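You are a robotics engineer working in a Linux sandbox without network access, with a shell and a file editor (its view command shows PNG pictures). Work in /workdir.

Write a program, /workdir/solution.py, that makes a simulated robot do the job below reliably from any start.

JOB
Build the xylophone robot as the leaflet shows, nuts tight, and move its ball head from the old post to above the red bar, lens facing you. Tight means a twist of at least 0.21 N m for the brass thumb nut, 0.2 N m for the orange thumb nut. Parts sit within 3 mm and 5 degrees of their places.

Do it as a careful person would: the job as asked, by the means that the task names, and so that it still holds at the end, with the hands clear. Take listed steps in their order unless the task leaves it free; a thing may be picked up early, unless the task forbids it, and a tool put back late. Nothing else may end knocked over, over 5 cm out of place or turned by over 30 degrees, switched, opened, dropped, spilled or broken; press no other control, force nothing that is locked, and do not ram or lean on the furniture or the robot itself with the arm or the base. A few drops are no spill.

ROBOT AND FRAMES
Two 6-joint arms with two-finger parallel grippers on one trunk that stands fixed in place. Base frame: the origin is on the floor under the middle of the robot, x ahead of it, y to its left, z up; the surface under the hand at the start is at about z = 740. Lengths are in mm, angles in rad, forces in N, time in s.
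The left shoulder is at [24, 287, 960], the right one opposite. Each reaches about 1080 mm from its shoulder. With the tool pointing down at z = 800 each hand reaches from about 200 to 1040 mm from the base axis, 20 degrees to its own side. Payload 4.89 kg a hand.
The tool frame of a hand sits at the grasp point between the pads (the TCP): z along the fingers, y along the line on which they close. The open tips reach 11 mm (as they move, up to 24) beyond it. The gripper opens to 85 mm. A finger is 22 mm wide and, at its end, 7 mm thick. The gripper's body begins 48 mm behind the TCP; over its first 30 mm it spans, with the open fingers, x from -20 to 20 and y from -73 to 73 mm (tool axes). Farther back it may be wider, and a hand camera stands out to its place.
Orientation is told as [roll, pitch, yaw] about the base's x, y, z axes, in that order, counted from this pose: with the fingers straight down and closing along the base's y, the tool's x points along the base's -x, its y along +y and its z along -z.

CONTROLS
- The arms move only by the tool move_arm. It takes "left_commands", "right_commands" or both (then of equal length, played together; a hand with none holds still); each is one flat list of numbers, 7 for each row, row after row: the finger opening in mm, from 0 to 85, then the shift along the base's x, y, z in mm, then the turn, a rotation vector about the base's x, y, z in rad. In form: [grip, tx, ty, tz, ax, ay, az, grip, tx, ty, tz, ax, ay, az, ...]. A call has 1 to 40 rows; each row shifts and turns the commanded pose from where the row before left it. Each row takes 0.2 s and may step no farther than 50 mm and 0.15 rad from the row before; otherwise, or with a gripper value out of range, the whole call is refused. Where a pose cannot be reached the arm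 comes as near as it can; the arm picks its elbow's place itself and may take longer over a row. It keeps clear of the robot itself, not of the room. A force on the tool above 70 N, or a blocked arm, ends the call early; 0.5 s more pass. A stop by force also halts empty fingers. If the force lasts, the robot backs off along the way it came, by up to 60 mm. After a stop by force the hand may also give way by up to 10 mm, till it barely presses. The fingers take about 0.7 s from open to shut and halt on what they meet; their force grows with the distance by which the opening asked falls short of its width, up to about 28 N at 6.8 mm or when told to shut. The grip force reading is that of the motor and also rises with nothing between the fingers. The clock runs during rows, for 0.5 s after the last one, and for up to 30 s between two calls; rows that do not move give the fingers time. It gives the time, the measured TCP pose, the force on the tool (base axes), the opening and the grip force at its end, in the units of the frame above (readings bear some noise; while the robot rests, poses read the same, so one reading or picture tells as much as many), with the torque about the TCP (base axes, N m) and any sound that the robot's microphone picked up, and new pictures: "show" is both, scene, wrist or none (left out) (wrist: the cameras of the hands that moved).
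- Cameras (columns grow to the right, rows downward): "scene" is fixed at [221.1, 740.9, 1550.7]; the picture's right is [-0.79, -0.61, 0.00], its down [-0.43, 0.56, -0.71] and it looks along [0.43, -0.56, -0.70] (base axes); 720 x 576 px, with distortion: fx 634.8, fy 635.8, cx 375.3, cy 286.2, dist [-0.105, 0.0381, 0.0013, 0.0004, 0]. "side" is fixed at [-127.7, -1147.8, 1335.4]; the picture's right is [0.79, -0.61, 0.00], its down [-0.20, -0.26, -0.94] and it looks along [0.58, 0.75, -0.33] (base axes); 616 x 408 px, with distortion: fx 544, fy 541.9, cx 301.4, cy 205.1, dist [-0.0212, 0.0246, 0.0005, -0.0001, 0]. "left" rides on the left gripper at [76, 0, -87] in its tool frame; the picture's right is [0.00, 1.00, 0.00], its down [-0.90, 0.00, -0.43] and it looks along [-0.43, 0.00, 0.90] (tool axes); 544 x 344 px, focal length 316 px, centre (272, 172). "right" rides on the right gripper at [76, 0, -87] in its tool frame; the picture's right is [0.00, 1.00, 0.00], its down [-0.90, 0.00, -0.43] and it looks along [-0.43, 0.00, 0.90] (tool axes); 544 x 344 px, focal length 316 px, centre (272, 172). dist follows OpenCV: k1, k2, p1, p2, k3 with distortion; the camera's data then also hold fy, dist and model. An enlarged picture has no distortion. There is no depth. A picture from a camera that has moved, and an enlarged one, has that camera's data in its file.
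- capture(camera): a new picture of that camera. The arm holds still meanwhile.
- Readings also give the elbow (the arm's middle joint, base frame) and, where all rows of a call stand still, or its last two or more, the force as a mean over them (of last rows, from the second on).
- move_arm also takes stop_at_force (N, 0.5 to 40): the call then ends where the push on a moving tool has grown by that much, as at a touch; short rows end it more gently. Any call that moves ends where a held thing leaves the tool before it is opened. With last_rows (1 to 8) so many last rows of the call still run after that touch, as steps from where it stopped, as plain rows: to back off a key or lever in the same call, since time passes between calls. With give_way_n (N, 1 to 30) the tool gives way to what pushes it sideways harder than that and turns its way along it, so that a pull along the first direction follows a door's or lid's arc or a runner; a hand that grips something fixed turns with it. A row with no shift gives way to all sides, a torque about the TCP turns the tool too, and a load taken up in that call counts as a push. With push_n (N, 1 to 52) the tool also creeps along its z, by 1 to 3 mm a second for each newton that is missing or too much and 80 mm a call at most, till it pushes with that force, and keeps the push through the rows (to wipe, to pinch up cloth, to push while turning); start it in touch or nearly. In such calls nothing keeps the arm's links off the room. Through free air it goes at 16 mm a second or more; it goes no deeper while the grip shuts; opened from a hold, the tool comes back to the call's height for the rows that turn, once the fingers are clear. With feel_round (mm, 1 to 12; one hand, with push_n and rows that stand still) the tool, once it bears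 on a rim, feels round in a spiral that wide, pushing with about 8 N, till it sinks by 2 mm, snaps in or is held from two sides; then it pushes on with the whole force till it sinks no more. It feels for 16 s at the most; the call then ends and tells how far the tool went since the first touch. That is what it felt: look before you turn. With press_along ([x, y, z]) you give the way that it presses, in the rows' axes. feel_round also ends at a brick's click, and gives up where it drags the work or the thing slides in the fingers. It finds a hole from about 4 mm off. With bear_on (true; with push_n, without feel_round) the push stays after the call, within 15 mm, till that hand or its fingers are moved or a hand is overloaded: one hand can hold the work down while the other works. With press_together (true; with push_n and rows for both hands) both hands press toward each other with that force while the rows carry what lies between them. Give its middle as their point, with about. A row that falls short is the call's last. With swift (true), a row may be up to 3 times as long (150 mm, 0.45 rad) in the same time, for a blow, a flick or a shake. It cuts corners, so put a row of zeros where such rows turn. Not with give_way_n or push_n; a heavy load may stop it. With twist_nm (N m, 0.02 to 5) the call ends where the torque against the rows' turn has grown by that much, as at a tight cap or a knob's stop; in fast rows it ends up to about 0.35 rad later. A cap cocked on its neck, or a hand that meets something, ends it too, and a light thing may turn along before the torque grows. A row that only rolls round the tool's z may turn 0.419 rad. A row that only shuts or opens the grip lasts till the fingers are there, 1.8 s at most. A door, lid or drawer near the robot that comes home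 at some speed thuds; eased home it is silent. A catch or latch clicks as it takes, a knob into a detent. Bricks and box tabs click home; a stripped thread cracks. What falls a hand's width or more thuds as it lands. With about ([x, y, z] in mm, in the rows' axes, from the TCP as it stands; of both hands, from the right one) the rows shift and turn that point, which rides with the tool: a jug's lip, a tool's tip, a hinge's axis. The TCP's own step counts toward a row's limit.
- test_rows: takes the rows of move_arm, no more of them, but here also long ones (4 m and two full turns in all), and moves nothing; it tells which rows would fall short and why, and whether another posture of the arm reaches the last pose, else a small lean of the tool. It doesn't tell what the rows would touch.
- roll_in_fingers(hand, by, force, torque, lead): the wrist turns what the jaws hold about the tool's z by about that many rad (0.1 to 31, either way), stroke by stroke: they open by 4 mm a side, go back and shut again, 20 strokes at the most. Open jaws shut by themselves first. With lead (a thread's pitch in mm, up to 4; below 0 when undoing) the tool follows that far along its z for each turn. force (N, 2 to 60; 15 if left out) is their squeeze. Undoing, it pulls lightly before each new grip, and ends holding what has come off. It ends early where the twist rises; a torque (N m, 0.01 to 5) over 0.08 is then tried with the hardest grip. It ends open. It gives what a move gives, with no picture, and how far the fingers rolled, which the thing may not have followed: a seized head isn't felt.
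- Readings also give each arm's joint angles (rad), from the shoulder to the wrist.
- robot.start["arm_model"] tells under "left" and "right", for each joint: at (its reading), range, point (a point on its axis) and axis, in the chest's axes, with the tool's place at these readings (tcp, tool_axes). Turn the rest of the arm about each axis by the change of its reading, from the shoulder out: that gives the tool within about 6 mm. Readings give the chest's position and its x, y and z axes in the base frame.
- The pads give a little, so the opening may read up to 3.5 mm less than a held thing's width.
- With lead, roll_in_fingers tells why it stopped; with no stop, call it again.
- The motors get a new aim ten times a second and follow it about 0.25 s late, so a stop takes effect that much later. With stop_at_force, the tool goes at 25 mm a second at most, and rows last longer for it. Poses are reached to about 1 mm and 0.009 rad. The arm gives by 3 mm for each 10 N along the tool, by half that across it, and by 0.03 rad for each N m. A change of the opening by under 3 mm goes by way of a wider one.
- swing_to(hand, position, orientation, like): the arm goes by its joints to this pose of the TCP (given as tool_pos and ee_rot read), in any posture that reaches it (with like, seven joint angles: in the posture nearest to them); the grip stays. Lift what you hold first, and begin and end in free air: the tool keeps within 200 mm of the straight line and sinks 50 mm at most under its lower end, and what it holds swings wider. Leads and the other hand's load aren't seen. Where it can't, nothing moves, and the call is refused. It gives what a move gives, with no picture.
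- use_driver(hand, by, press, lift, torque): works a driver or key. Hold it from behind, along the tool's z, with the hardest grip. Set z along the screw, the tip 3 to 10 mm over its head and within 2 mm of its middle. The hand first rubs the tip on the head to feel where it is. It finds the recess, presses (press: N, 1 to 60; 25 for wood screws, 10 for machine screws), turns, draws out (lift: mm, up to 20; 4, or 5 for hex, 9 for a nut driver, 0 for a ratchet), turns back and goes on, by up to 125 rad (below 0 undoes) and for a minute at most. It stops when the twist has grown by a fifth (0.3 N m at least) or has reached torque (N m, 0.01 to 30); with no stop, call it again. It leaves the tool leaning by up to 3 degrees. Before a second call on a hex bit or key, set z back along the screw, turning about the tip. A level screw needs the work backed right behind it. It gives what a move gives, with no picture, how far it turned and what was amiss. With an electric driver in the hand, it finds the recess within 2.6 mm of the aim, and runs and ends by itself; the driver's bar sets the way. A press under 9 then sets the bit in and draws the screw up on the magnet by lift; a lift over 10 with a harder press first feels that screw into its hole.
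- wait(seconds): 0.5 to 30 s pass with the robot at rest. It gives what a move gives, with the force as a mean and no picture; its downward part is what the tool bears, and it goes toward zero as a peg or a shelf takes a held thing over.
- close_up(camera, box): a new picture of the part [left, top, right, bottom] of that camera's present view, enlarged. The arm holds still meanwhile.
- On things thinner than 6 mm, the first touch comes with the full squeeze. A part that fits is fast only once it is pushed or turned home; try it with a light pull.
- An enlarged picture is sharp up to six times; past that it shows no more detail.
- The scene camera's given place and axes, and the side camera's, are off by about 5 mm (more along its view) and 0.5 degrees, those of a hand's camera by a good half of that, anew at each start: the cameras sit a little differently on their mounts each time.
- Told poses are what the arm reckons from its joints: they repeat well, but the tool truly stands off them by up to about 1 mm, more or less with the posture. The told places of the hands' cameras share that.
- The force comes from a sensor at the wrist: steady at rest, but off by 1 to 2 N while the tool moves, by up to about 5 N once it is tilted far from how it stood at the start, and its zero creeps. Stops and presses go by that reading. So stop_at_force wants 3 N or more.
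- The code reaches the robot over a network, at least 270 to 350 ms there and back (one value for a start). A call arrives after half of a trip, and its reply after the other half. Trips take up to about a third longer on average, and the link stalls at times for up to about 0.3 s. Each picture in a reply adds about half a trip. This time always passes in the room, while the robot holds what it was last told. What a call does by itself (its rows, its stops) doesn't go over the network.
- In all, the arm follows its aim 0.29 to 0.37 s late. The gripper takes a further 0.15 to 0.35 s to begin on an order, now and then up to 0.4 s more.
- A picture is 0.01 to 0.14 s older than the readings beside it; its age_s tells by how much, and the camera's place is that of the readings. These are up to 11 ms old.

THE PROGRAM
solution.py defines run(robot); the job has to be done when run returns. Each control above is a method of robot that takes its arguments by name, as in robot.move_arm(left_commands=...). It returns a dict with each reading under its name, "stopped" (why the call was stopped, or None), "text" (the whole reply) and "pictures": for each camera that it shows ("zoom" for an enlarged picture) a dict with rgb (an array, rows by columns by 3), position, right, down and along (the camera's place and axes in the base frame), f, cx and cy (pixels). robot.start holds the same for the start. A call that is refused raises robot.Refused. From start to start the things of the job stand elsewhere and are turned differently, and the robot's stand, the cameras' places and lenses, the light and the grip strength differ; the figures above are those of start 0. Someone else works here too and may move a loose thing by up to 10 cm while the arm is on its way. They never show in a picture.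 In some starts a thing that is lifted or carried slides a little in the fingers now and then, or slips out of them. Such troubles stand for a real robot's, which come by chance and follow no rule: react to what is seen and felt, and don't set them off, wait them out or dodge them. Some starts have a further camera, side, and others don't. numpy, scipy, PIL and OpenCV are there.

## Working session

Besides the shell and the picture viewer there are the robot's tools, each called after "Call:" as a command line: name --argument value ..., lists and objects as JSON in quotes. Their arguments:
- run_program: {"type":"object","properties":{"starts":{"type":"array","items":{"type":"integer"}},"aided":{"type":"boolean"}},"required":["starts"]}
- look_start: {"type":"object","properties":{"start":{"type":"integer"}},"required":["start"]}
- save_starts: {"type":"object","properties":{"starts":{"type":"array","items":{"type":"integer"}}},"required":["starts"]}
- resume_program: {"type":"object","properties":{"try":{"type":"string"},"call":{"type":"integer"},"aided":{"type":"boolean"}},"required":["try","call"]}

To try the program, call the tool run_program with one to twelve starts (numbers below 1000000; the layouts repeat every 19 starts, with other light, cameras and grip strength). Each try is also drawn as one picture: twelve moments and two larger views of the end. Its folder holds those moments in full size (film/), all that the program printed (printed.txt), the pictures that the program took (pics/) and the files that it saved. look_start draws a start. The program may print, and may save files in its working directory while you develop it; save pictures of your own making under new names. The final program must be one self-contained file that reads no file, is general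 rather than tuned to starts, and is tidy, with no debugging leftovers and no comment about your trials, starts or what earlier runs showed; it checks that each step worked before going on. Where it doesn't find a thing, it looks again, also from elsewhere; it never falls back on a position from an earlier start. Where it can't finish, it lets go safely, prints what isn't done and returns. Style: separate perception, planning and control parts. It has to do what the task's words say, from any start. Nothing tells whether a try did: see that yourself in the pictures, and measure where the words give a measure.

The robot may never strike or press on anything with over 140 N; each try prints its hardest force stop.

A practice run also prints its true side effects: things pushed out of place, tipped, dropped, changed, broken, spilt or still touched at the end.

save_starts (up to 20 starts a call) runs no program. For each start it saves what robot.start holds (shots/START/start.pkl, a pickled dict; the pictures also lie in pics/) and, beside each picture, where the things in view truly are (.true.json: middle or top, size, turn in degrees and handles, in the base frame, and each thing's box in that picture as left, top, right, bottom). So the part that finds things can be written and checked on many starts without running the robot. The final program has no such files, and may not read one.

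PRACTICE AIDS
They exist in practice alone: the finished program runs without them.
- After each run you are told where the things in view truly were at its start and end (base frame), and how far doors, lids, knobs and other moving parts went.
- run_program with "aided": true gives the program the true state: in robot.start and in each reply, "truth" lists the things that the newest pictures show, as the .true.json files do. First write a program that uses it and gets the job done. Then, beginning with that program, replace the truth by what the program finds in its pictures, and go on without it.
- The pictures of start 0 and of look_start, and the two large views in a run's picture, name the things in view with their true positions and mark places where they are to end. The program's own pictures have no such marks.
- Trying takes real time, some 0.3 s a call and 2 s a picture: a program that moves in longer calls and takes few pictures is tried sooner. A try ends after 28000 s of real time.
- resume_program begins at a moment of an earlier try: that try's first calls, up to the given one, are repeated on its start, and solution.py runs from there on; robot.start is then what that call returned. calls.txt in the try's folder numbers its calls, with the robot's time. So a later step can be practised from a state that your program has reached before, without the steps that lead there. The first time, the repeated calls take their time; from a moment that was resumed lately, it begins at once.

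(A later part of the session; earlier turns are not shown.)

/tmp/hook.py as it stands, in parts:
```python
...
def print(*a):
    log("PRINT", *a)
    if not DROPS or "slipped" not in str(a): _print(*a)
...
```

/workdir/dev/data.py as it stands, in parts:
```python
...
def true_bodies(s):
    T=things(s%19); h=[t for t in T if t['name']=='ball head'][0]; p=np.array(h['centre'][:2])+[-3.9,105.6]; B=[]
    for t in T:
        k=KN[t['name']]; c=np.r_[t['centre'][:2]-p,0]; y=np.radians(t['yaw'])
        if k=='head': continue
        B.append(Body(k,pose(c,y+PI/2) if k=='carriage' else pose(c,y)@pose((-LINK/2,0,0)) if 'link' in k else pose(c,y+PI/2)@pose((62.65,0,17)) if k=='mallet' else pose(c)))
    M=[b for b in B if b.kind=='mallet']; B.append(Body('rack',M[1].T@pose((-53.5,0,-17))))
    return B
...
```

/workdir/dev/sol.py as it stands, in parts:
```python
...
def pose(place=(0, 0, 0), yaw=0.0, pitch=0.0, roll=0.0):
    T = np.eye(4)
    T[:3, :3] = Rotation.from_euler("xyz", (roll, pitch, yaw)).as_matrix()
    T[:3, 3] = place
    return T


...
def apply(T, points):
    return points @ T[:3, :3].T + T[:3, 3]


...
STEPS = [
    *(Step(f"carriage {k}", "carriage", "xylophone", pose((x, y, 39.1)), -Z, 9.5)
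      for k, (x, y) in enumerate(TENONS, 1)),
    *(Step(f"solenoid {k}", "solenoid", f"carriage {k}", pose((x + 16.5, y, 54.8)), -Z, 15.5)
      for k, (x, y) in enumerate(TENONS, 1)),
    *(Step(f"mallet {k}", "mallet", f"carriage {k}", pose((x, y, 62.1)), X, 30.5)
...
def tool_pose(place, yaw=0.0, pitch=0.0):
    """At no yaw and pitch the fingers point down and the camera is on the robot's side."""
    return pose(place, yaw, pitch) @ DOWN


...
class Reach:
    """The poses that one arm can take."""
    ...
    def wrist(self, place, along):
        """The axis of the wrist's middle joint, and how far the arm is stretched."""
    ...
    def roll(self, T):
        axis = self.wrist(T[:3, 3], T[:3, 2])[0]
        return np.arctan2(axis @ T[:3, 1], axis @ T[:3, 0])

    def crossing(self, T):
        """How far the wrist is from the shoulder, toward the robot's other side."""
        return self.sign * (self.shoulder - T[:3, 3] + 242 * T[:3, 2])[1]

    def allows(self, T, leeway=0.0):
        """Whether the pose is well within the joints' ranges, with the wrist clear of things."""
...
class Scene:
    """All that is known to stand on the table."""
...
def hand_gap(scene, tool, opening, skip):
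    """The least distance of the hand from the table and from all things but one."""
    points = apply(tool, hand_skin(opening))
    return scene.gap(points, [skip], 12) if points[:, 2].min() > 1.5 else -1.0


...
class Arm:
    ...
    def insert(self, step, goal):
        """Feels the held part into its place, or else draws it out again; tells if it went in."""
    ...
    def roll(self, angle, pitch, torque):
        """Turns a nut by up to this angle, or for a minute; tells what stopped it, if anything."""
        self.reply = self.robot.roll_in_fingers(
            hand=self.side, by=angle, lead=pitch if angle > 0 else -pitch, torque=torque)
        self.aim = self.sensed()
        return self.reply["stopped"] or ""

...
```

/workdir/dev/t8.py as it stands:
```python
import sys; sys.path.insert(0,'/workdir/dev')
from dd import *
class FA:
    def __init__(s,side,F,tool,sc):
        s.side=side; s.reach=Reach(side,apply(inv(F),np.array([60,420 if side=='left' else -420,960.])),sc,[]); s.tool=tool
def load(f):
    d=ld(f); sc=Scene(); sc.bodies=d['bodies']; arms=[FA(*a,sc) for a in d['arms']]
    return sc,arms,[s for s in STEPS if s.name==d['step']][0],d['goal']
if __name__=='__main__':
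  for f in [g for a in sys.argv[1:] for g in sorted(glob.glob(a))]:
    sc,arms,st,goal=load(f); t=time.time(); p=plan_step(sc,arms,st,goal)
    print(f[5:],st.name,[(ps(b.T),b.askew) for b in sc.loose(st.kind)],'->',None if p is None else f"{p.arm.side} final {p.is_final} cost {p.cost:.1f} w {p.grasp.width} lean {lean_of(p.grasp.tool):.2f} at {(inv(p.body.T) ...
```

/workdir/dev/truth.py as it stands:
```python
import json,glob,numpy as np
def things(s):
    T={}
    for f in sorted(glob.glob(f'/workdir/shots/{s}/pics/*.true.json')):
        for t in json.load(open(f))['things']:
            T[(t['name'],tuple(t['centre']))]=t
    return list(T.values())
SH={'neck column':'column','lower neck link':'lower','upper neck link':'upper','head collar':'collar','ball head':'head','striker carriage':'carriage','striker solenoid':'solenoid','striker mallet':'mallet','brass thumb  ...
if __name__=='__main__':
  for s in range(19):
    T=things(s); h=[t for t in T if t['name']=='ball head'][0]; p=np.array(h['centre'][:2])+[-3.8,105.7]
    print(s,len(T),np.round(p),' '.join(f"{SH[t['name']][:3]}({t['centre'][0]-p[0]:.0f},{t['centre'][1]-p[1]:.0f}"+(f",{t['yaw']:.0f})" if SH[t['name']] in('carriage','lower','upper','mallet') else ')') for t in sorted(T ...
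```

Call:
run_program --starts '[1003]'

```text
start 1003: the program ran to its end; ended at 806 s after 390 calls; force stops 0; side effects: none; picture: runs/039_start1003/film.png
truly, at the start (base frame, mm): neck column middle [672.0, -250.0, 767.0], turned -29.0 degrees; lower neck link middle [459.0, 26.0, 758.0], turned 131.0 degrees; upper neck link middle [563.0, -48.0, 758.0], turned 98.0 degrees; head collar middle [667.0, -142.0, 746.0], turned 63.0 degrees; ball head middle [790.0, -21.0, 832.0], turned 180.0 degrees; striker carriage middle [493.0, 261.0, 755.0], turned 140.0 degrees; striker solenoid middle [517.0, 633.0, 760.0], turned -30.0 degrees; striker mallet middle [520.0, 365.0, 757.0], turned -95.0 degrees; striker carriage middle [703.0, 613.0, 755.0], turned 101.0 degrees; striker solenoid middle [829.0, 381.0, 760.0], turned -147.0 degrees; striker mallet middle [525.0, 427.0, 757.0], turned -95.0 degrees; striker carriage middle [907.0, 564.0, 755.0], turned -119.0 degrees; striker solenoid middle [682.0, 399.0, 760.0], turned 97.0 degrees; striker mallet middle [530.0, 488.0, 757.0], turned -95.0 degrees; brass thumb nut middle [811.0, -371.0, 747.0], turned -24.0 degrees; orange thumb nut middle [944.0, -255.0, 747.0], turned -72.0 degrees
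truly, at the end (base frame, mm): neck column middle [786.0, 84.0, 807.0], turned -13.0 degrees; lower neck link middle [755.0, 53.0, 851.0], turned -135.0 degrees; upper neck link middle [563.0, -48.0, 758.0], turned 98.0 degrees; head collar middle [667.0, -142.0, 746.0], turned 63.0 degrees; ball head middle [790.0, -21.0, 832.0], turned 180.0 degrees; striker carriage middle [789.0, 315.0, 795.0], turned -90.0 degrees; striker solenoid middle [805.0, 249.0, 815.0], turned -31.0 degrees; striker mallet middle [726.0, 315.0, 801.0], turned -90.0 degrees; striker carriage middle [789.0, 249.0, 795.0], turned -90.0 degrees; striker solenoid middle [805.0, 315.0, 815.0], turned -171.0 degrees; striker mallet middle [726.0, 249.0, 801.0], turned -91.0 degrees; striker carriage middle [789.0, 183.0, 795.0], turned -90.0 degrees; striker solenoid middle [805.0, 183.0, 815.0], turned 96.0 degrees; striker mallet middle [726.0, 183.0, 801.0], turned -91.0 degrees; brass thumb nut middle [795.0, -157.0, 747.0], turned -23.0 degrees; orange thumb nut middle [944.0, -255.0, 747.0], turned -72.0 degrees
the brass nut did not go in
the brass nut did not go in
the brass nut did not go in
giving up on the brass nut
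not done: brass nut, upper link, orange nut, collar, head
```

```bash
cd /workdir; L=runs/039_start1003/log.txt; n=$(grep -n "STEP lower link" $L | cut -d: -f1); tail -n +$n $L | cut -c1-230 | head -120
```

```text
[216] STEP lower link cpu 52 t 424.0
[219]  take left lower link [-300.24  -89.98    0.  ] rpy[  0.     0.   131.09] sure 0.79 cost 1.7 w 28 open 42 lean 0.00
[221]    move_arm left {'stop_at_force': 5} t 440.5 pos [483.3, -3.1, 766.1] F [-0.2, -1.0, -0.5] w 41.9 stop: None heard: None
[223]   held [-4.76  0.   26.89] rpy[-179.88   -0.29   -0.12] w 27.9
[226]    fit_in_hand lower link sup 0.98 seen 343 d [ 0.06 -0.12 -0.11] [0.11 0.3  0.22]
[226]  insert goal [ 0.   0.  94.1] rpy[   0.    0. -135.] base [786.18  84.13 833.73]
[228]    move_arm left {'stop_at_force': 4} t 455.4 pos [783.1, 80.5, 861.3] F [-0.8, -1.3, 0.0] w 27.9 stop: stopped in row 9 (left hand): the force on the tool changed by as much as was asked; the commanded pose now lies on the 
[229]    move_arm left {'push_n': 9, 'give_way_n': 1.5} t 458.1 pos [783.0, 80.4, 861.3] F [-0.2, -0.1, 8.3] w 27.9 stop: None heard: None
[231]    fit_in_hand lower link sup 0.97 seen 325 d [-0.08  0.06 -0.02] [-0.04 -0.38  0.01]
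[231]   inserted True off [0.25 0.25 0.75] rpy[ 0.18  0.08 -0.23] F [ 0.8 -0.7  3.2]
[235]    fit_in_place lower link sup 0.87 seen 386 d [-0.23  0.53  0.31] rpy[ 0.    0.   -0.07]
[235] STEP brass nut cpu 54 t 464.6
[238]  take right brass nut [  25.92 -454.29   -0.  ] rpy[0.   0.   1.34] sure 0.84 cost 2.2 w 29 open 43 lean 0.00
[240]    move_arm right {'stop_at_force': 5} t 479.2 pos [809.7, -371.4, 767.6] F [0.3, 0.6, 0.6] w 42.8 stop: None heard: None
[242]   held [-0.63  0.   27.22] rpy[-179.83    0.17 -179.71] w 27.6
[245]    fit_in_hand brass nut sup 0.89 seen 155 d [-1.02 -0.52  1.56] [ 0.19 -0.41  0.02]
[245] PRINT the brass nut did not go in
[245]  set_down [  10. -240.    0.] rpy[0. 0. 0.]
[247]    fit_in_hand brass nut sup 0.91 seen 154 d [-0.05 -0.04 -0.05] [ 0.14 -0.27  0.02]
[249]    move_arm right {'stop_at_force': 3} t 498.8 pos [794.7, -155.8, 767.9] F [-0.7, 0.2, 1.0] w 27.6 stop: stopped in row 7 (right hand): the force on the tool changed by as much as was asked; the commanded pose now lies on t
[253]  take right brass nut [   9.26 -239.69    0.  ] rpy[0.   0.   0.81] sure 0.81 cost 2.3 w 29 open 43 lean 0.00
[255]    move_arm right {'stop_at_force': 5} t 510.3 pos [795.2, -156.0, 767.7] F [-0.6, 0.6, 0.7] w 43.1 stop: None heard: None
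[257]   held [ 0.44  0.   26.87] rpy[ 179.94    0.23 -179.98] w 27.6
[260]    fit_in_hand brass nut sup 0.89 seen 154 d [-0.57 -0.56  1.64] [ 0.16 -0.25  0.02]
[260] PRINT the brass nut did not go in
[260]  set_down [  10. -240.    0.] rpy[0. 0. 0.]
[262]    fit_in_hand brass nut sup 0.91 seen 154 d [-0.12 -0.04  0.04] [ 0.15 -0.25  0.01]
[264]    move_arm right {'stop_at_force': 3} t 528.3 pos [795.2, -157.2, 767.7] F [-0.7, 0.4, 0.8] w 27.6 stop: stopped in row 7 (right hand): the force on the tool changed by as much as was asked; the commanded pose now lies on t
[268]  take right brass nut [   9.26 -240.72    0.  ] rpy[0.   0.   0.91] sure 0.82 cost 2.3 w 29 open 43 lean 0.00
[270]    move_arm right {'stop_at_force': 5} t 540.0 pos [794.9, -157.8, 767.8] F [-0.6, 0.3, 0.7] w 43.1 stop: None heard: None
[272]   held [ 0.44  0.   27.16] rpy[-180.      0.11 -179.85] w 27.6
[275]    fit_in_hand brass nut sup 0.91 seen 154 d [-0.89 -0.54  1.44] [ 0.18 -0.16  0.01]
[275] PRINT the brass nut did not go in
[275]  set_down [  10. -240.    0.] rpy[0. 0. 0.]
[277]    fit_in_hand brass nut sup 0.91 seen 155 d [-0.12 -0.05  0.03] [ 0.16 -0.28  0.02]
[279]    move_arm right {'stop_at_force': 3} t 558.6 pos [795.6, -155.8, 767.7] F [-0.6, 0.5, 1.0] w 27.6 stop: stopped in row 7 (right hand): the force on the tool changed by as much as was asked; the commanded pose now lies on t
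[281]    plan regrasp right cost 8.6 lean 0.00 -> [  10. -240.    0.] rpy[0. 0. 0.] cpu 3
[283]    plan regrasp right cost 8.6 lean 0.00 -> [  10. -240.    0.] rpy[0. 0. 0.] cpu 3
[283]  take right brass nut [   9.63 -239.51    0.  ] rpy[0.  0.  0.9] sure 0.81 cost 2.3 w 29 open 43 lean 0.00
[285]    move_arm right {'stop_at_force': 5} t 575.4 pos [794.8, -156.3, 768.4] F [-0.9, 0.7, 0.8] w 43.1 stop: None heard: None
[287]   held [-0.13  0.   27.66] rpy[ 179.88   -0.11 -179.73] w 27.6
[287]  set_down [  10. -240.    0.] rpy[0. 0. 0.]
[289]    fit_in_hand brass nut sup 0.90 seen 154 d [-0.74 -0.55  1.43] [ 0.15 -0.23  0.02]
[291]    move_arm right {'stop_at_force': 3} t 585.3 pos [794.8, -156.3, 768.4] F [-0.5, 0.3, 0.8] w 27.6 stop: stopped in row 7 (right hand): the force on the tool changed by as much as was asked; the commanded pose now lies on t
[293]    plan regrasp right cost 8.6 lean 0.00 -> [  10. -240.    0.] rpy[0. 0. 0.] cpu 3
[295]    plan regrasp right cost 8.6 lean 0.00 -> [  10. -240.    0.] rpy[0. 0. 0.] cpu 3
[295]  take right brass nut [   9.85 -240.04    0.  ] rpy[0.   0.   1.13] sure 0.82 cost 2.3 w 29 open 43 lean 0.00
[297]    move_arm right {'stop_at_force': 5} t 602.2 pos [795.1, -157.5, 767.2] F [-0.8, 0.9, 0.5] w 43.1 stop: None heard: None
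[299]   held [-0.27  0.   26.67] rpy[-180.      0.23 -179.95] w 27.6
[299]  set_down [  10. -240.    0.] rpy[0. 0. 0.]
[301]    fit_in_hand brass nut sup 0.91 seen 155 d [-0.57 -0.54  1.21] [ 0.15 -0.37  0.03]
[303]    move_arm right {'stop_at_force': 3} t 611.9 pos [794.9, -156.2, 767.3] F [-0.9, 0.4, 1.1] w 27.6 stop: stopped in row 7 (right hand): the force on the tool changed by as much as was asked; the commanded pose now lies on t
[305]    plan regrasp right cost 8.6 lean 0.00 -> [  10. -240.    0.] rpy[0. 0. 0.] cpu 4
[307]    plan regrasp right cost 8.6 lean 0.00 -> [  10. -240.    0.] rpy[0. 0. 0.] cpu 3
[307]  take right brass nut [   9.68 -240.16    0.  ] rpy[0.   0.   0.68] sure 0.82 cost 2.3 w 29 open 43 lean 0.00
[309]    move_arm right {'stop_at_force': 5} t 628.9 pos [794.5, -156.2, 767.7] F [-0.9, 0.5, 0.2] w 43.1 stop: None heard: None
[311]   held [-0.67  0.   26.73] rpy[180.     0.23 179.86] w 27.6
[311]  set_down [  10. -240.    0.] rpy[0. 0. 0.]
[313]    fit_in_hand brass nut sup 0.89 seen 155 d [-0.42 -0.53  1.63] [ 0.12 -0.33  0.02]
[315]    move_arm right {'stop_at_force': 3} t 638.6 pos [795.0, -155.5, 767.7] F [-0.9, 0.6, 1.1] w 27.6 stop: stopped in row 7 (right hand): the force on the tool changed by as much as was asked; the commanded pose now lies on t
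[317]    plan regrasp right cost 8.6 lean 0.00 -> [  10. -240.    0.] rpy[0. 0. 0.] cpu 3
[319]    plan regrasp right cost 8.6 lean 0.00 -> [  10. -240.    0.] rpy[0. 0. 0.] cpu 3
[319]  take right brass nut [   9.43 -239.29    0.  ] rpy[0.   0.   0.71] sure 0.82 cost 2.3 w 29 open 43 lean 0.00
[321]    move_arm right {'stop_at_force': 5} t 655.3 pos [795.0, -156.7, 767.9] F [-0.6, 0.7, 0.6] w 43.1 stop: None heard: None
[323]   held [ 0.25  0.   27.02] rpy[180.     0.11 179.95] w 27.6
[323]  set_down [  10. -240.    0.] rpy[0. 0. 0.]
[325]    fit_in_hand brass nut sup 0.91 seen 155 d [-0.58 -0.52  1.87] [ 0.12 -0.24  0.01]
[327]    move_arm right {'stop_at_force': 3} t 664.9 pos [795.3, -155.7, 768.1] F [-0.6, 0.5, 0.9] w 27.6 stop: stopped in row 7 (right hand): the force on the tool changed by as much as was asked; the commanded pose now lies on t
[329]    plan regrasp right cost 8.6 lean 0.00 -> [  10. -240.    0.] rpy[0. 0. 0.] cpu 3
[331]    plan regrasp right cost 8.6 lean 0.00 -> [  10. -240.    0.] rpy[0. 0. 0.] cpu 3
[331]  take right brass nut [   9.69 -239.43    0.  ] rpy[0.   0.   1.14] sure 0.82 cost 2.3 w 29 open 43 lean 0.00
[333]    move_arm right {'stop_at_force': 5} t 681.5 pos [794.7, -155.8, 767.9] F [-0.7, 0.8, 0.4] w 43.1 stop: None heard: None
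[335]   held [-0.38  0.   26.97] rpy[ 180.     0.  -179.9] w 27.9
[335]  set_down [  10. -240.    0.] rpy[0. 0. 0.]
[337]    fit_in_hand brass nut sup 0.89 seen 155 d [-0.51 -0.54  1.57] [ 0.15 -0.4   0.03]
[339]    move_arm right {'stop_at_force': 3} t 691.3 pos [795.4, -155.8, 767.8] F [-0.7, 0.5, 1.0] w 27.9 stop: stopped in row 7 (right hand): the force on the tool changed by as much as was asked; the commanded pose now lies on t
[341]    plan regrasp right cost 8.6 lean 0.00 -> [  10. -240.    0.] rpy[0. 0. 0.] cpu 3
[343]    plan regrasp right cost 8.6 lean 0.00 -> [  10. -240.    0.] rpy[0. 0. 0.] cpu 3
[343]  take right brass nut [   9.92 -239.64    0.  ] rpy[0. 0. 1.] sure 0.82 cost 2.3 w 29 open 43 lean 0.00
[345]    move_arm right {'stop_at_force': 5} t 708.1 pos [794.6, -155.9, 768.3] F [-0.5, 0.2, 0.6] w 43.1 stop: None heard: None
[347]   held [-0.72  0.   27.2 ] rpy[-180.      0.11 -179.88] w 27.9
[347]  set_down [  10. -240.    0.] rpy[0. 0. 0.]
[349]    fit_in_hand brass nut sup 0.91 seen 154 d [-0.48 -0.53  1.6 ] [ 0.08 -0.31  0.02]
[351]    move_arm right {'stop_at_force': 3} t 717.7 pos [794.6, -156.1, 768.2] F [-0.4, 0.3, 0.3] w 27.9 stop: stopped in row 7 (right hand): the force on the tool changed by as much as was asked; the commanded pose now lies on t
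[353]    plan regrasp right cost 8.6 lean 0.00 -> [  10. -240.    0.] rpy[0. 0. 0.] cpu 3
[355]    plan regrasp right cost 8.6 lean 0.00 -> [  10. -240.    0.] rpy[0. 0. 0.] cpu 3
[355]  take right brass nut [   9.74 -240.1     0.  ] rpy[0.   0.   1.02] sure 0.82 cost 2.3 w 29 open 43 lean 0.00
[357]    move_arm right {'stop_at_force': 5} t 734.7 pos [795.1, -156.7, 768.0] F [-0.7, 0.2, 0.6] w 43.1 stop: None heard: None
[359]   held [-0.12  0.   27.17] rpy[-179.89    0.23 -179.96] w 27.9
[359]  set_down [  10. -240.    0.] rpy[0. 0. 0.]
[361]    fit_in_hand brass nut sup 0.90 seen 155 d [-0.49 -0.53  1.53] [ 0.2  -0.29  0.02]
[363]    move_arm right {'stop_at_force': 3} t 744.3 pos [795.3, -155.6, 768.2] F [-1.0, 0.0, 0.7] w 27.9 stop: stopped in row 7 (right hand): the force on the tool changed by as much as was asked; the commanded pose now lies on t
[365]    plan regrasp right cost 8.6 lean 0.00 -> [  10. -240.    0.] rpy[0. 0. 0.] cpu 3
[367]    plan regrasp right cost 8.6 lean 0.00 -> [  10. -240.    0.] rpy[0. 0. 0.] cpu 3
[367]  take right brass nut [   9.72 -239.33    0.  ] rpy[0.   0.   0.71] sure 0.82 cost 2.3 w 29 open 43 lean 0.00
[369]    move_arm right {'stop_at_force': 5} t 761.0 pos [795.8, -156.2, 768.0] F [-0.9, 0.3, 0.6] w 43.1 stop: None heard: None
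[371]   held [ 0.7  -0.   27.34] rpy[-179.88    0.17 -179.76] w 27.9
[371]  set_down [  10. -240.    0.] rpy[0. 0. 0.]
[373]    fit_in_hand brass nut sup 0.91 seen 155 d [-0.47 -0.53  1.48] [ 0.13 -0.31  0.02]
[375]    move_arm right {'stop_at_force': 3} t 770.5 pos [795.9, -156.4, 767.9] F [-1.0, 0.0, 1.0] w 27.9 stop: stopped in row 7 (right hand): the force on the tool changed by as much as was asked; the commanded pose now lies on t
[377]    plan regrasp right cost 8.6 lean 0.00 -> [  10. -240.    0.] rpy[0. 0. 0.] cpu 3
[379]    plan regrasp right cost 8.6 lean 0.00 -> [  10. -240.    0.] rpy[0. 0. 0.] cpu 4
[379]  take right brass nut [   9.43 -240.05    0.  ] rpy[0.   0.   0.73] sure 0.82 cost 2.3 w 29 open 43 lean 0.00
[381]    move_arm right {'stop_at_force': 5} t 788.0 pos [794.3, -156.7, 767.9] F [-0.3, 0.1, 0.7] w 43.1 stop: None heard: None
[383]   held [-0.48  0.   26.98] rpy[-179.88    0.29 -179.9 ] w 27.6
[383]  set_down [  10. -240.    0.] rpy[0. 0. 0.]
[385]    fit_in_hand brass nut sup 0.91 seen 154 d [-0.93 -0.51  1.67] [ 0.19 -0.2   0.02]
[387]    move_arm right {'stop_at_force': 3} t 797.6 pos [793.8, -156.4, 767.9] F [-0.6, 0.2, 1.2] w 27.6 stop: stopped in row 7 (right hand): the force on the tool changed by as much as was asked; the commanded pose now lies on t
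[389]   !! do giving up on the brass nut
[389]   !! do giving up on the brass nut
[389] PRINT giving up on the brass nut
[390] PRINT not done: brass nut, upper link, orange nut, collar, head
[390] END cpu 127
```

```bash
cd /workdir; cat dev/dd.py; cat > dev/t12.py <<'EOF'
import sys; sys.path.insert(0,'/workdir/dev')
from t8 import *
sc,arms,st,goal=load(sys.argv[1])
for a in arms:
    r=a.reach
    print(a.side, 'shoulder', r.shoulder)
    for dz in (0, 26, 65):
        T=tool_pose(goal[:3,3]+(27+dz)*Z)
        axis,stretch=r.wrist(T[:3,3],T[:3,2])
        joint=T[:3,3]-242*T[:3,2]+100*axis
        print(' dz',dz,'stretch',round(stretch,1),'crossing',r.crossing(T),'roll',r.roll(T),'joint',joint,'allows',r.allows(T), 'gap', hand_gap(sc,T,37,None))
EOF
python3 dev/t12.py runs/039_start1003/d_0281_plan.pkl; python3 dev/t8.py runs/039_start1003/d_0281_plan.pkl; grep -E "frame|take" runs/039_start1003/log.txt | cut -c1-150 | head -20
```

```text
import sys,glob; sys.path.insert(0,'/workdir/dev')
from t1 import *
np.set_printoptions(suppress=True,precision=2,linewidth=200)
def unpack(d):
    p=dict(d['pic']); p['rgb']=cv2.imdecode(p['rgb'],1)
    return View(p,d['camera'],d['tool'],[(SHAPES[k] if isinstance(k,str) else fingers(k),T) for k,T in d['blockers']])
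def mk(d):
    x=Body(d['kind'],d['T']); vars(x).update(d); return x
def ld(f):
    d=pickle.load(open(f,'rb')); d['views']=[unpack(v) for v in d['views']]
    if 'bodies' in d: d['bodies']=[mk(b) for b in d['bodies']]
    return d
def ps(T): return f"{T[:3,3]} rpy{np.degrees(Rotation.from_matrix(T[:3,:3]).as_euler('xyz'))}"
left shoulder [-725.31  337.26  220.13]
 dz 0 stretch 706.0 crossing 337.2613869820872 roll 0.2682009646995335 joint [-96.42  26.5  375.1 ] allows True gap 4.0216574038017825
 dz 26 stretch 712.1 crossing 337.2613869820872 roll 0.2682009646995335 joint [-96.42  26.5  401.1 ] allows True gap 12
 dz 65 stretch 723.0 crossing 337.2613869820872 roll 0.2682009646995335 joint [-96.42  26.5  440.1 ] allows True gap 12
right shoulder [-725.27 -505.61  218.9 ]
 dz 0 stretch 789.7 crossing 505.60505942833333 roll -0.45778748429723887 joint [-89.7 -44.2 375.1] allows True gap 4.0216574038017825
 dz 26 stretch 795.2 crossing 505.60505942833333 roll -0.45778748429723887 joint [-89.7 -44.2 401.1] allows True gap 12
 dz 65 stretch 805.0 crossing 505.60505942833333 roll -0.45778748429723887 joint [-89.7 -44.2 440.1] allows False gap 12
039_start1003/d_0281_plan.pkl brass nut [('[  10. -240.    0.] rpy[0. 0. 0.]', False)] -> right final False cost 8.6 w 29 lean 0.00 at [ 0.    0.   27.27] goal [  10. -240.    0.] rpy[0. 0. 0.] 4s
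[46] left frame [786.46  83.72 740.05] rpy[0.  0.  0.1] mount [-0.79 -1.65  2.  ] rpy[ 0.27  0.07 -0.38]
[46] right frame [785.9  83.7 740.6] rpy[ 0.    0.   -0.15] mount [ 1.52  0.17 -5.14] rpy[-0.07  0.06  0.04]
[48]  take left carriage [120.96 480.24  -0.  ] rpy[  0.     0.   -29.22] sure 0.79 cost 2.8 w 28 open 42 lean 0.00
[64]  take left carriage [-82.34 529.31   0.  ] rpy[   0.      0.   -169.41] sure 0.82 cost 2.7 w 28 open 42 lean 0.00
[80]  take left carriage [-292.95  177.92    0.  ] rpy[   0.      0.   -130.08] sure 0.76 cost 4.0 w 28 open 42 lean 0.00
[96]  take left solenoid [-103.03  315.35    0.  ] rpy[0.   0.   1.73] sure 0.79 cost 1.8 w 18 open 32 lean 0.00
[112]  take left solenoid [-268.49  549.59    0.  ] rpy[0.   0.   1.02] sure 0.79 cost 1.8 w 18 open 32 lean 0.00
[128]  take left solenoid [ 43.83 297.01   0.  ] rpy[ 0.    0.   -4.97] sure 0.82 cost 2.3 w 18 open 32 lean 0.00
[144]  take left mallet [-193.12  399.29   17.  ] rpy[ 0.    0.   -4.65] sure 0.74 cost 2.4 w 6 open 20 lean 0.00
[163]  take left mallet [-197.6   337.81   17.  ] rpy[ 0.    0.   -4.69] sure 0.74 cost 2.7 w 6 open 20 lean 0.00
[182]  take left mallet [-202.85  275.7    17.  ] rpy[ 0.    0.   -4.68] sure 0.73 cost 2.8 w 6 open 20 lean 0.00
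[202]  take right column [-112.95 -334.15    0.  ] rpy[ 0.    0.   -0.09] sure 0.68 cost 1.8 w 32 open 46 lean 0.00
[219]  take left lower link [-300.24  -89.98    0.  ] rpy[  0.     0.   131.09] sure 0.79 cost 1.7 w 28 open 42 lean 0.00
[238]  take right brass nut [  25.92 -454.29   -0.  ] rpy[0.   0.   1.34] sure 0.84 cost 2.2 w 29 open 43 lean 0.00
[253]  take right brass nut [   9.26 -239.69    0.  ] rpy[0.   0.   0.81] sure 0.81 cost 2.3 w 29 open 43 lean 0.00
[268]  take right brass nut [   9.26 -240.72    0.  ] rpy[0.   0.   0.91] sure 0.82 cost 2.3 w 29 open 43 lean 0.00
[283]  take right brass nut [   9.63 -239.51    0.  ] rpy[0.  0.  0.9] sure 0.81 cost 2.3 w 29 open 43 lean 0.00
[295]  take right brass nut [   9.85 -240.04    0.  ] rpy[0.   0.   1.13] sure 0.82 cost 2.3 w 29 open 43 lean 0.00
[307]  take right brass nut [   9.68 -240.16    0.  ] rpy[0.   0.   0.68] sure 0.82 cost 2.3 w 29 open 43 lean 0.00
[319]  take right brass nut [   9.43 -239.29    0.  ] rpy[0.   0.   0.71] sure 0.82 cost 2.3 w 29 open 43 lean 0.00
```

```bash
cd /workdir; cat dev/t3.py; cat dev/data.py | head -60; ls shots | head -50; cat dev/ed.py; cat dev/t9.py
```

```text
import sys; sys.path.insert(0,'dev')
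from data import *
from truth import things
class FA:
    def __init__(s,side,F,sc):
        s.side=side; s.reach=Reach(side,apply(inv(F),np.array([60,420 if side=='left' else -420,960.])),sc,[]); s.tool=inv(F)@tool_pose((430,620*s.reach.sign,1120))
LEAF={0:(118,64,0),3:(120,51,.01),4:(99,82,.02),5:(121,28,0),6:(107,85,-.02),9:(118,65,0),11:(123,85,.01),14:(109,86,-.06),15:(90,-56,.1),17:(106,52,-.07)}
for s in map(int,sys.argv[1:]):
    h=[t for t in things(s) if t['name']=='ball head'][0]; F=pose(np.r_[np.array(h['centre'][:2])+[-3.9,105.6],740])
    sc=Scene(); L=LEAF.get(s,(120,70,0)); sc.bodies+=true_bodies(s)+[Body('head',HEAD_AT_START),Body('leaflet',pose((L[0],L[1],0),L[2]),True)]
    arms=[FA('left',F,sc),FA('right',F,sc)]; built={'xylophone':sc.bodies[0]}; txt=[]; t0=time.time()
    for st in STEPS:
        for k in range(4):
            p=plan_step(sc,arms,st,st.place)
            if p is None: txt.append(st.name+' NOPLAN'); break
            held=inv(p.grasp.tool)@p.body.T; sc.bodies.remove(p.body)
            skin=np.r_[hand_skin(int(p.grasp.width)),apply(held,SHAPES[st.kind].skin(4))]
            end=shifted(p.goal@inv(held),-(st.entry+14)*st.way if p.is_final else 20*Z)
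            r=plan_route(sc,p.arm.reach,skin,backed_off(shifted(p.grasp.tool,20*Z),25),end)
            r0=plan_route(sc,p.arm.reach,hand_skin(p.grasp.opening),p.arm.tool,backed_off(p.grasp.tool,HOVER))
            p.arm.tool=backed_off(p.goal@inv(held),HOVER)
            b=Body(st.kind,p.goal,p.is_final); sc.bodies.append(b)
            if r is None or r0 is None or not p.is_final or p.grasp.cost>7: txt.append(f"{st.name}:{p.arm.side[0]} c{p.grasp.cost:.0f} w{p.grasp.width} lean{lean_of(p.grasp.tool):.1f}"+('' if p.is_final else ' REGRASP')+(' NOROUTE' if r is None else '')+(' NOROUTE0' if r0 is None else ''))
            if p.is_final: built[st.name]=b; break
        if st.name not in built: break
    print(s,f'{time.time()-t0:.0f}s',' | '.join(txt),flush=True)
import sys,pickle,glob,time; sys.path.insert(0,'/workdir/dev')
from t1 import *
from truth import things
KN={'neck column':'column','lower neck link':'lower link','upper neck link':'upper link','head collar':'collar','ball head':'head','striker carriage':'carriage','striker solenoid':'solenoid','striker mallet':'mallet','brass thumb nut':'brass nut','orange thumb nut':'orange nut'}
def true_bodies(s):
    T=things(s%19); h=[t for t in T if t['name']=='ball head'][0]; p=np.array(h['centre'][:2])+[-3.9,105.6]; B=[]
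    for t in T:
        k=KN[t['name']]; c=np.r_[t['centre'][:2]-p,0]; y=np.radians(t['yaw'])
        if k=='head': continue
        B.append(Body(k,pose(c,y+PI/2) if k=='carriage' else pose(c,y)@pose((-LINK/2,0,0)) if 'link' in k else pose(c,y+PI/2)@pose((62.65,0,17)) if k=='mallet' else pose(c)))
    M=[b for b in B if b.kind=='mallet']; B.append(Body('rack',M[1].T@pose((-53.5,0,-17))))
    return B
def views(d,fixed,tags=('survey',)):
    data,cal,_=pickle.load(open(d+'/data.pkl','rb')); V=[]
    for x in data:
        if x['tag'] not in tags: continue
        F,M=cal[x['side']=='right']; told=inv(F)@told_pose(x['pic']); tool=told@inv(CAMERA_MOUNT)
        V.append(View(x['pic'],told@M,tool,[(fingers(x['w']),tool)]+[(b.shape,b.T) for b in fixed]))
    return V
DIRS=[(int(d.split('start')[1]),d) for d in sorted(f[:-9] for f in glob.glob('/workdir/runs/*/data.pkl'))]
0
1
10
11
12
13
14
15
16
17
18
2
3
4
5
6
7
8
9
def sub(p,old,new,count=1):
    s=open(p).read(); assert old in s,(p,old); open(p,'w').write(s.replace(old,new,count))
def between(p,a,b,new):
    s=open(p).read(); i=s.index(a); j=s.index(b,i) if b else len(s); open(p,'w').write(s[:i]+new+s[j:])
G,C,P,S,L,K,J=['/workdir/dev/src/'+n+'.py' for n in '1_geometry 2_catalogue 3_perception 4_search 5_planning 6_control 7_job'.split()]
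import sys; sys.path.insert(0,'/workdir/dev')
from data import *
from truth import things
np.set_printoptions(suppress=True,precision=1,linewidth=200)
class FA:
    def __init__(s,side,F,sc):
        s.side=side; s.reach=Reach(side,apply(inv(F),np.array([60,420 if side=='left' else -420,960.])),sc,[]); s.tool=inv(F)@tool_pose((430,620*s.reach.sign,1120))
LEAF={0:(118,64,0),3:(120,51,.01),4:(99,82,.02),5:(121,28,0),6:(107,85,-.02),9:(118,65,0),11:(123,85,.01),14:(109,86,-.06),15:(90,-56,.1),17:(106,52,-.07)}
def setup(seed):
    rng=np.random.default_rng(seed); s=seed%19; n=int(rng.integers(16)); st=STEPS[n]
    h=[t for t in things(s) if t['name']=='ball head'][0]; F=pose(np.r_[np.array(h['centre'][:2])+[-3.9,105.6],740])
    sc=Scene(); L=LEAF.get(s,(120,70,0)); sc.bodies+=true_bodies(s)+[Body('head',HEAD_AT_START),Body('leaflet',pose((L[0],L[1],0),L[2]),True)]
    for p in STEPS[:n]: b=sc.loose(p.kind)[0]; b.T,b.fixed=p.place,True
    b=sc.loose(st.kind)[0]; sc.bodies.remove(b); start=b.middle
    for o in sc.loose(st.kind): o.fixed=True
    g=Ground(sc.bodies); rests=ways_to_lie(st.kind); flat=[r for r in rests if lies_flat(*r)]
    while True:
        spot=start+rng.uniform(0,1)**1.5*(apply(st.place,b.shape.middle)-start)+rng.normal(0,35,3); spot[2]=0
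        for k in range(60):
            pool=flat if k<2 else rests
            T=pose(yaw=rng.uniform(0,2*PI))@pool[rng.integers(len(pool))][1]
            pl,ok=g.settle(b.shape,T,spot[None])
            if ok[0]: break
        T=shifted(T,pl[0]); b=Body(st.kind,T,askew=pl[0,2]>1 or not lies_flat(st.kind,T))
        if ok[0] and not any(overlap(b,o) for o in sc.bodies) and not (st.kind=='solenoid' and T[2,2]<-.5) and pl[0,2]<42 and abs(T[2,0])<.9+(st.kind in('carriage','solenoid','column','collar','brass nut','orange nut')): break
    sc.bodies.append(b)
    return sc,[FA('left',F,sc),FA('right',F,sc)],st,b
if __name__=='__main__':
  for seed in range(int(sys.argv[1]),int(sys.argv[2])) if sys.argv[1]!='l' else map(int,sys.argv[2:]):
    sc,arms,st,b=setup(seed); txt=[f"{seed} {st.name} at {b.middle} up {b.T[2,:3]}"]; t0=time.time()
    for k in range(5):
        p=plan_step(sc,arms,st,st.place)
        if p is None: txt.append('NOPLAN'); break
        held=inv(p.grasp.tool)@p.body.T; sc.bodies.remove(p.body)
        skin=np.r_[hand_skin(int(p.grasp.width)),apply(held,SHAPES[st.kind].skin(4))]
        end=shifted(p.goal@inv(held),-(st.entry+14)*st.way if p.is_final else 30*Z)
        r=plan_route(sc,p.arm.reach,skin,backed_off(shifted(p.grasp.tool,20*Z),25),end,4)
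        r0=plan_route(sc,p.arm.reach,hand_skin(p.grasp.opening),p.arm.tool,backed_off(p.grasp.tool,HOVER),4)
        p.arm.tool=backed_off(p.goal@inv(held),HOVER)
        txt.append(f"{p.arm.side[0]} w{p.grasp.width} l{lean_of(p.grasp.tool):.1f}"+(' OK' if p.is_final else f' ->{p.goal[2,2]:.1f}')+(' NOROUTE' if r is None else '')+(' NOROUTE0' if r0 is None else ''))
        if p.is_final: break
        T=p.goal
        if T[2,2]>.5 and not lies_flat(st.kind,T): T=pose(T[:3,3]*[1,1,0],np.arctan2(T[1,0],T[0,0]))
        sc.bodies.append(Body(st.kind,T))
    else: txt.append('ENDLESS')
    print(' | '.join(txt),f'{time.time()-t0:.0f}s',flush=True)
```

```bash
cd /workdir; cat > dev/t13.py <<'EOF'
import sys; sys.path.insert(0,'/workdir/dev')
from data import *
from truth import things
np.set_printoptions(suppress=True,precision=0,linewidth=200)
for s in range(19):
    h=[t for t in things(s) if t['name']=='ball head'][0]; F=pose(np.r_[np.array(h['centre'][:2])+[-3.9,105.6],740])
    d=pickle.load(open(f'/workdir/shots/{s}/start.pkl','rb'))
    sc=Scene(); out=[]
    R={side:Reach(side,apply(inv(F),np.add(d['chest position'],d['arm_model'][side]['point'][0])),sc,[]) for side in ('left','right')}
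    for side,r in R.items():
        out.append(side[0]+' '+' '.join(f"{r.wrist(st.place[:3,3]+np.array([0,0,dz]),-Z)[1]:.0f}/{r.crossing(tool_pose(st.place[:3,3])):.0f}" for st,dz in ((STEPS[2],95),(STEPS[9],155),(STEPS[11],92))))
    B=true_bodies(s)
    only=[]
    for b in B:
        if b.kind=='rack': continue
        ok=[side[0] for side,r in R.items() if r.allows(tool_pose(b.middle*[1,1,0]+95*Z))]
        if len(ok)<2: only.append(b.kind[:3]+':'+''.join(ok))
    print(s,F[:2,3],np.array(d['chest position']),' | '.join(out),' '.join(only))
EOF
python3 dev/t13.py
```

```text
0 [ 736. -115.] [ -0.   0. 960.] l 651/304 783/535 784/535 | r 770/536 666/305 667/305 low:r col:r car:l car: sol:l mal:l car:l sol:l mal:l bra:r ora:r
1 [786. -65.] [ -0.  -0. 960.] l 678/254 793/485 794/485 | r 840/586 730/355 731/355 col:r low: upp:r col:r car: mal:l car:l sol:l mal:l car:l sol:l mal:l bra:r ora:r
2 [736.  35.] [  0.  -0. 960.] l 603/154 701/385 702/385 | r 869/686 736/455 737/455 upp:r col:r car:l sol:l mal:l car:l sol:l mal:l car:l sol:l mal:l
3 [ 736. -115.] [ -0.   0. 960.] l 651/304 783/535 784/535 | r 770/536 666/305 667/305 col:r upp:r col:r car:l car:l sol:l car:l sol:l mal:l bra:r ora:r
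4 [786. -65.] [  0.  -0. 960.] l 678/254 793/485 794/485 | r 840/586 730/355 731/355 col:r low:r upp:r col:r car:l sol:l car:l sol:l mal:l car:l sol:l mal:l bra:
5 [786. -15.] [  0.   0. 960.] l 663/204 767/436 768/436 | r 871/636 752/404 753/404 col:l low:r upp:r col:r car:l mal:l car:l mal:l car:l sol:l mal:l bra:r ora:r
6 [786.  35.] [  0.  -0. 960.] l 651/154 743/385 744/385 | r 905/686 777/455 778/455 col:l low:r col:r sol:l mal:l car:l sol:l mal:l car:l sol:l mal:l ora:r
7 [736. -65.] [ -0.  -0. 960.] l 632/254 753/485 754/485 | r 802/586 687/355 688/355 col:r upp:r col:r car:l mal:l car:l sol:l mal:l car:r mal:l bra:r
8 [ 786. -165.] [  0.  -0. 960.] l 716/354 851/585 852/585 | r 781/486 692/255 694/255 low:r upp:r col:r car:l car:l sol:l car:l sol:l mal:l bra:r
9 [786. -65.] [ -0.   0. 960.] l 678/254 793/485 794/485 | r 840/586 730/355 731/355 col:r low:r upp:r col:r car:l sol:l mal:l car: sol:l mal:l sol:l mal:l bra:r ora:r
10 [736. -15.] [  0.  -0. 960.] l 616/204 726/435 727/435 | r 835/636 710/405 712/405 col:r upp:r col:r car:l mal:l car:l sol:l mal:l car: sol:l mal:l bra:r
11 [ 736. -115.] [ -0.   0. 960.] l 650/304 783/535 784/535 | r 770/536 666/305 667/305 col:r low:r upp:r col:r car:l car:l sol:l mal:l car:l sol:l mal:l bra:r ora:r
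12 [ 736. -115.] [  0.  -0. 960.] l 650/304 782/535 784/535 | r 770/536 665/305 667/305 col:r low:r upp:r col:r car:l sol:l car:l sol:l mal:l car:l mal:l bra:r ora:r
13 [736. -15.] [  0.   0. 960.] l 616/204 726/435 727/435 | r 835/636 710/405 711/405 upp:r col:r car: sol:l mal:l car:r sol:l mal:l car:l sol:l mal:l bra:r ora:r
14 [736. -15.] [  0.  -0. 960.] l 616/204 726/435 727/435 | r 835/636 710/405 712/405 upp:r sol:l mal:l car:l sol:l mal:l car:l sol:l mal:l
15 [786.  85.] [ -0.   0. 960.] l 643/105 722/336 723/336 | r 939/735 804/504 805/504 col:r car:l sol:l mal:l car:l sol:l mal:l car:l sol:l mal:l bra:r ora:r
16 [736. -15.] [  0.  -0. 960.] l 616/204 726/435 727/435 | r 835/636 710/405 712/405 col: low:r col:r car:l mal:l car: sol:l mal:l car:l sol:l mal:l bra:r
17 [836. -15.] [ -0.   0. 960.] l 711/204 809/436 810/436 | r 909/636 795/404 796/404 col:r low:r upp: col:r car:l sol: mal:l car:l sol:l mal:l car: sol:l mal:l bra:r ora:r
18 [ 736. -115.] [  0.  -0. 960.] l 651/304 783/535 784/535 | r 770/536 666/305 667/305 col:r low:r upp:r col:r car:l sol: car:l sol:l car:l sol:l mal:l bra:r
```

```bash
cd /workdir; grep -n "class Body" -A32 dev/src/*.py | cut -d- -f3- | head -50; grep -n "free_places\|plan_regrasp\|can_put" dev/src/*.py dev/hook.py | cut -c1-170
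```

```text
dev/src/1_geometry.py:271:class Body:
    """A thing of the catalogue at a pose."""

    def __init__(self, kind, T, fixed=False, askew=False):
        self.kind, self.T, self.fixed = kind, T, fixed
        self.askew = askew  # whether its height and lean are in doubt
        self.sureness = 1.0
        self.examined = False  # whether it has been seen closely from several sides
        self.exit = 20 * Z  # the shift that frees it from where it is
        self.thread = None  # the pitch of a thread that it may be caught on

    @property
    def shape(self):
        return SHAPES[self.kind]

    @property
    def middle(self):
        return apply(self.T, self.shape.middle)


dev/src/5_planning.py:244:def can_put(scene, reach, body, tool, width, way, entry):
dev/src/5_planning.py:266:        if can_put(scene, reach, body, tool, plan.grasp.width, step.way, step.entry):
dev/src/5_planning.py:271:def free_places(scene, reach, body):
dev/src/5_planning.py:317:        if (cost < budget and can_put(scene, reach, body, tool, width, -Z, 0)
dev/src/5_planning.py:323:def plan_regrasp(scene, arm, body, goal):
dev/src/5_planning.py:326:    places = free_places(scene, reach, body)
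dev/src/5_planning.py:348:    plans = [plan_regrasp(scene, arm, body, goal) for arm, body in pairs if body.askew]
dev/src/5_planning.py:356:        plans += [plan_regrasp(scene, *pair, goal) for pair in pairs]
dev/src/7_job.py:154:            if not can_put(self.scene, arm.reach, None, tool, arm.opening, step.way, step.entry):
dev/src/7_job.py:193:                                      free_places(self.scene, arm.reach, body), body.T)
dev/hook.py:80:            plan = min(filter(None, [plan_regrasp(b.scene, a, body, step.place) for a in b.arms]), key=by_cost)
```

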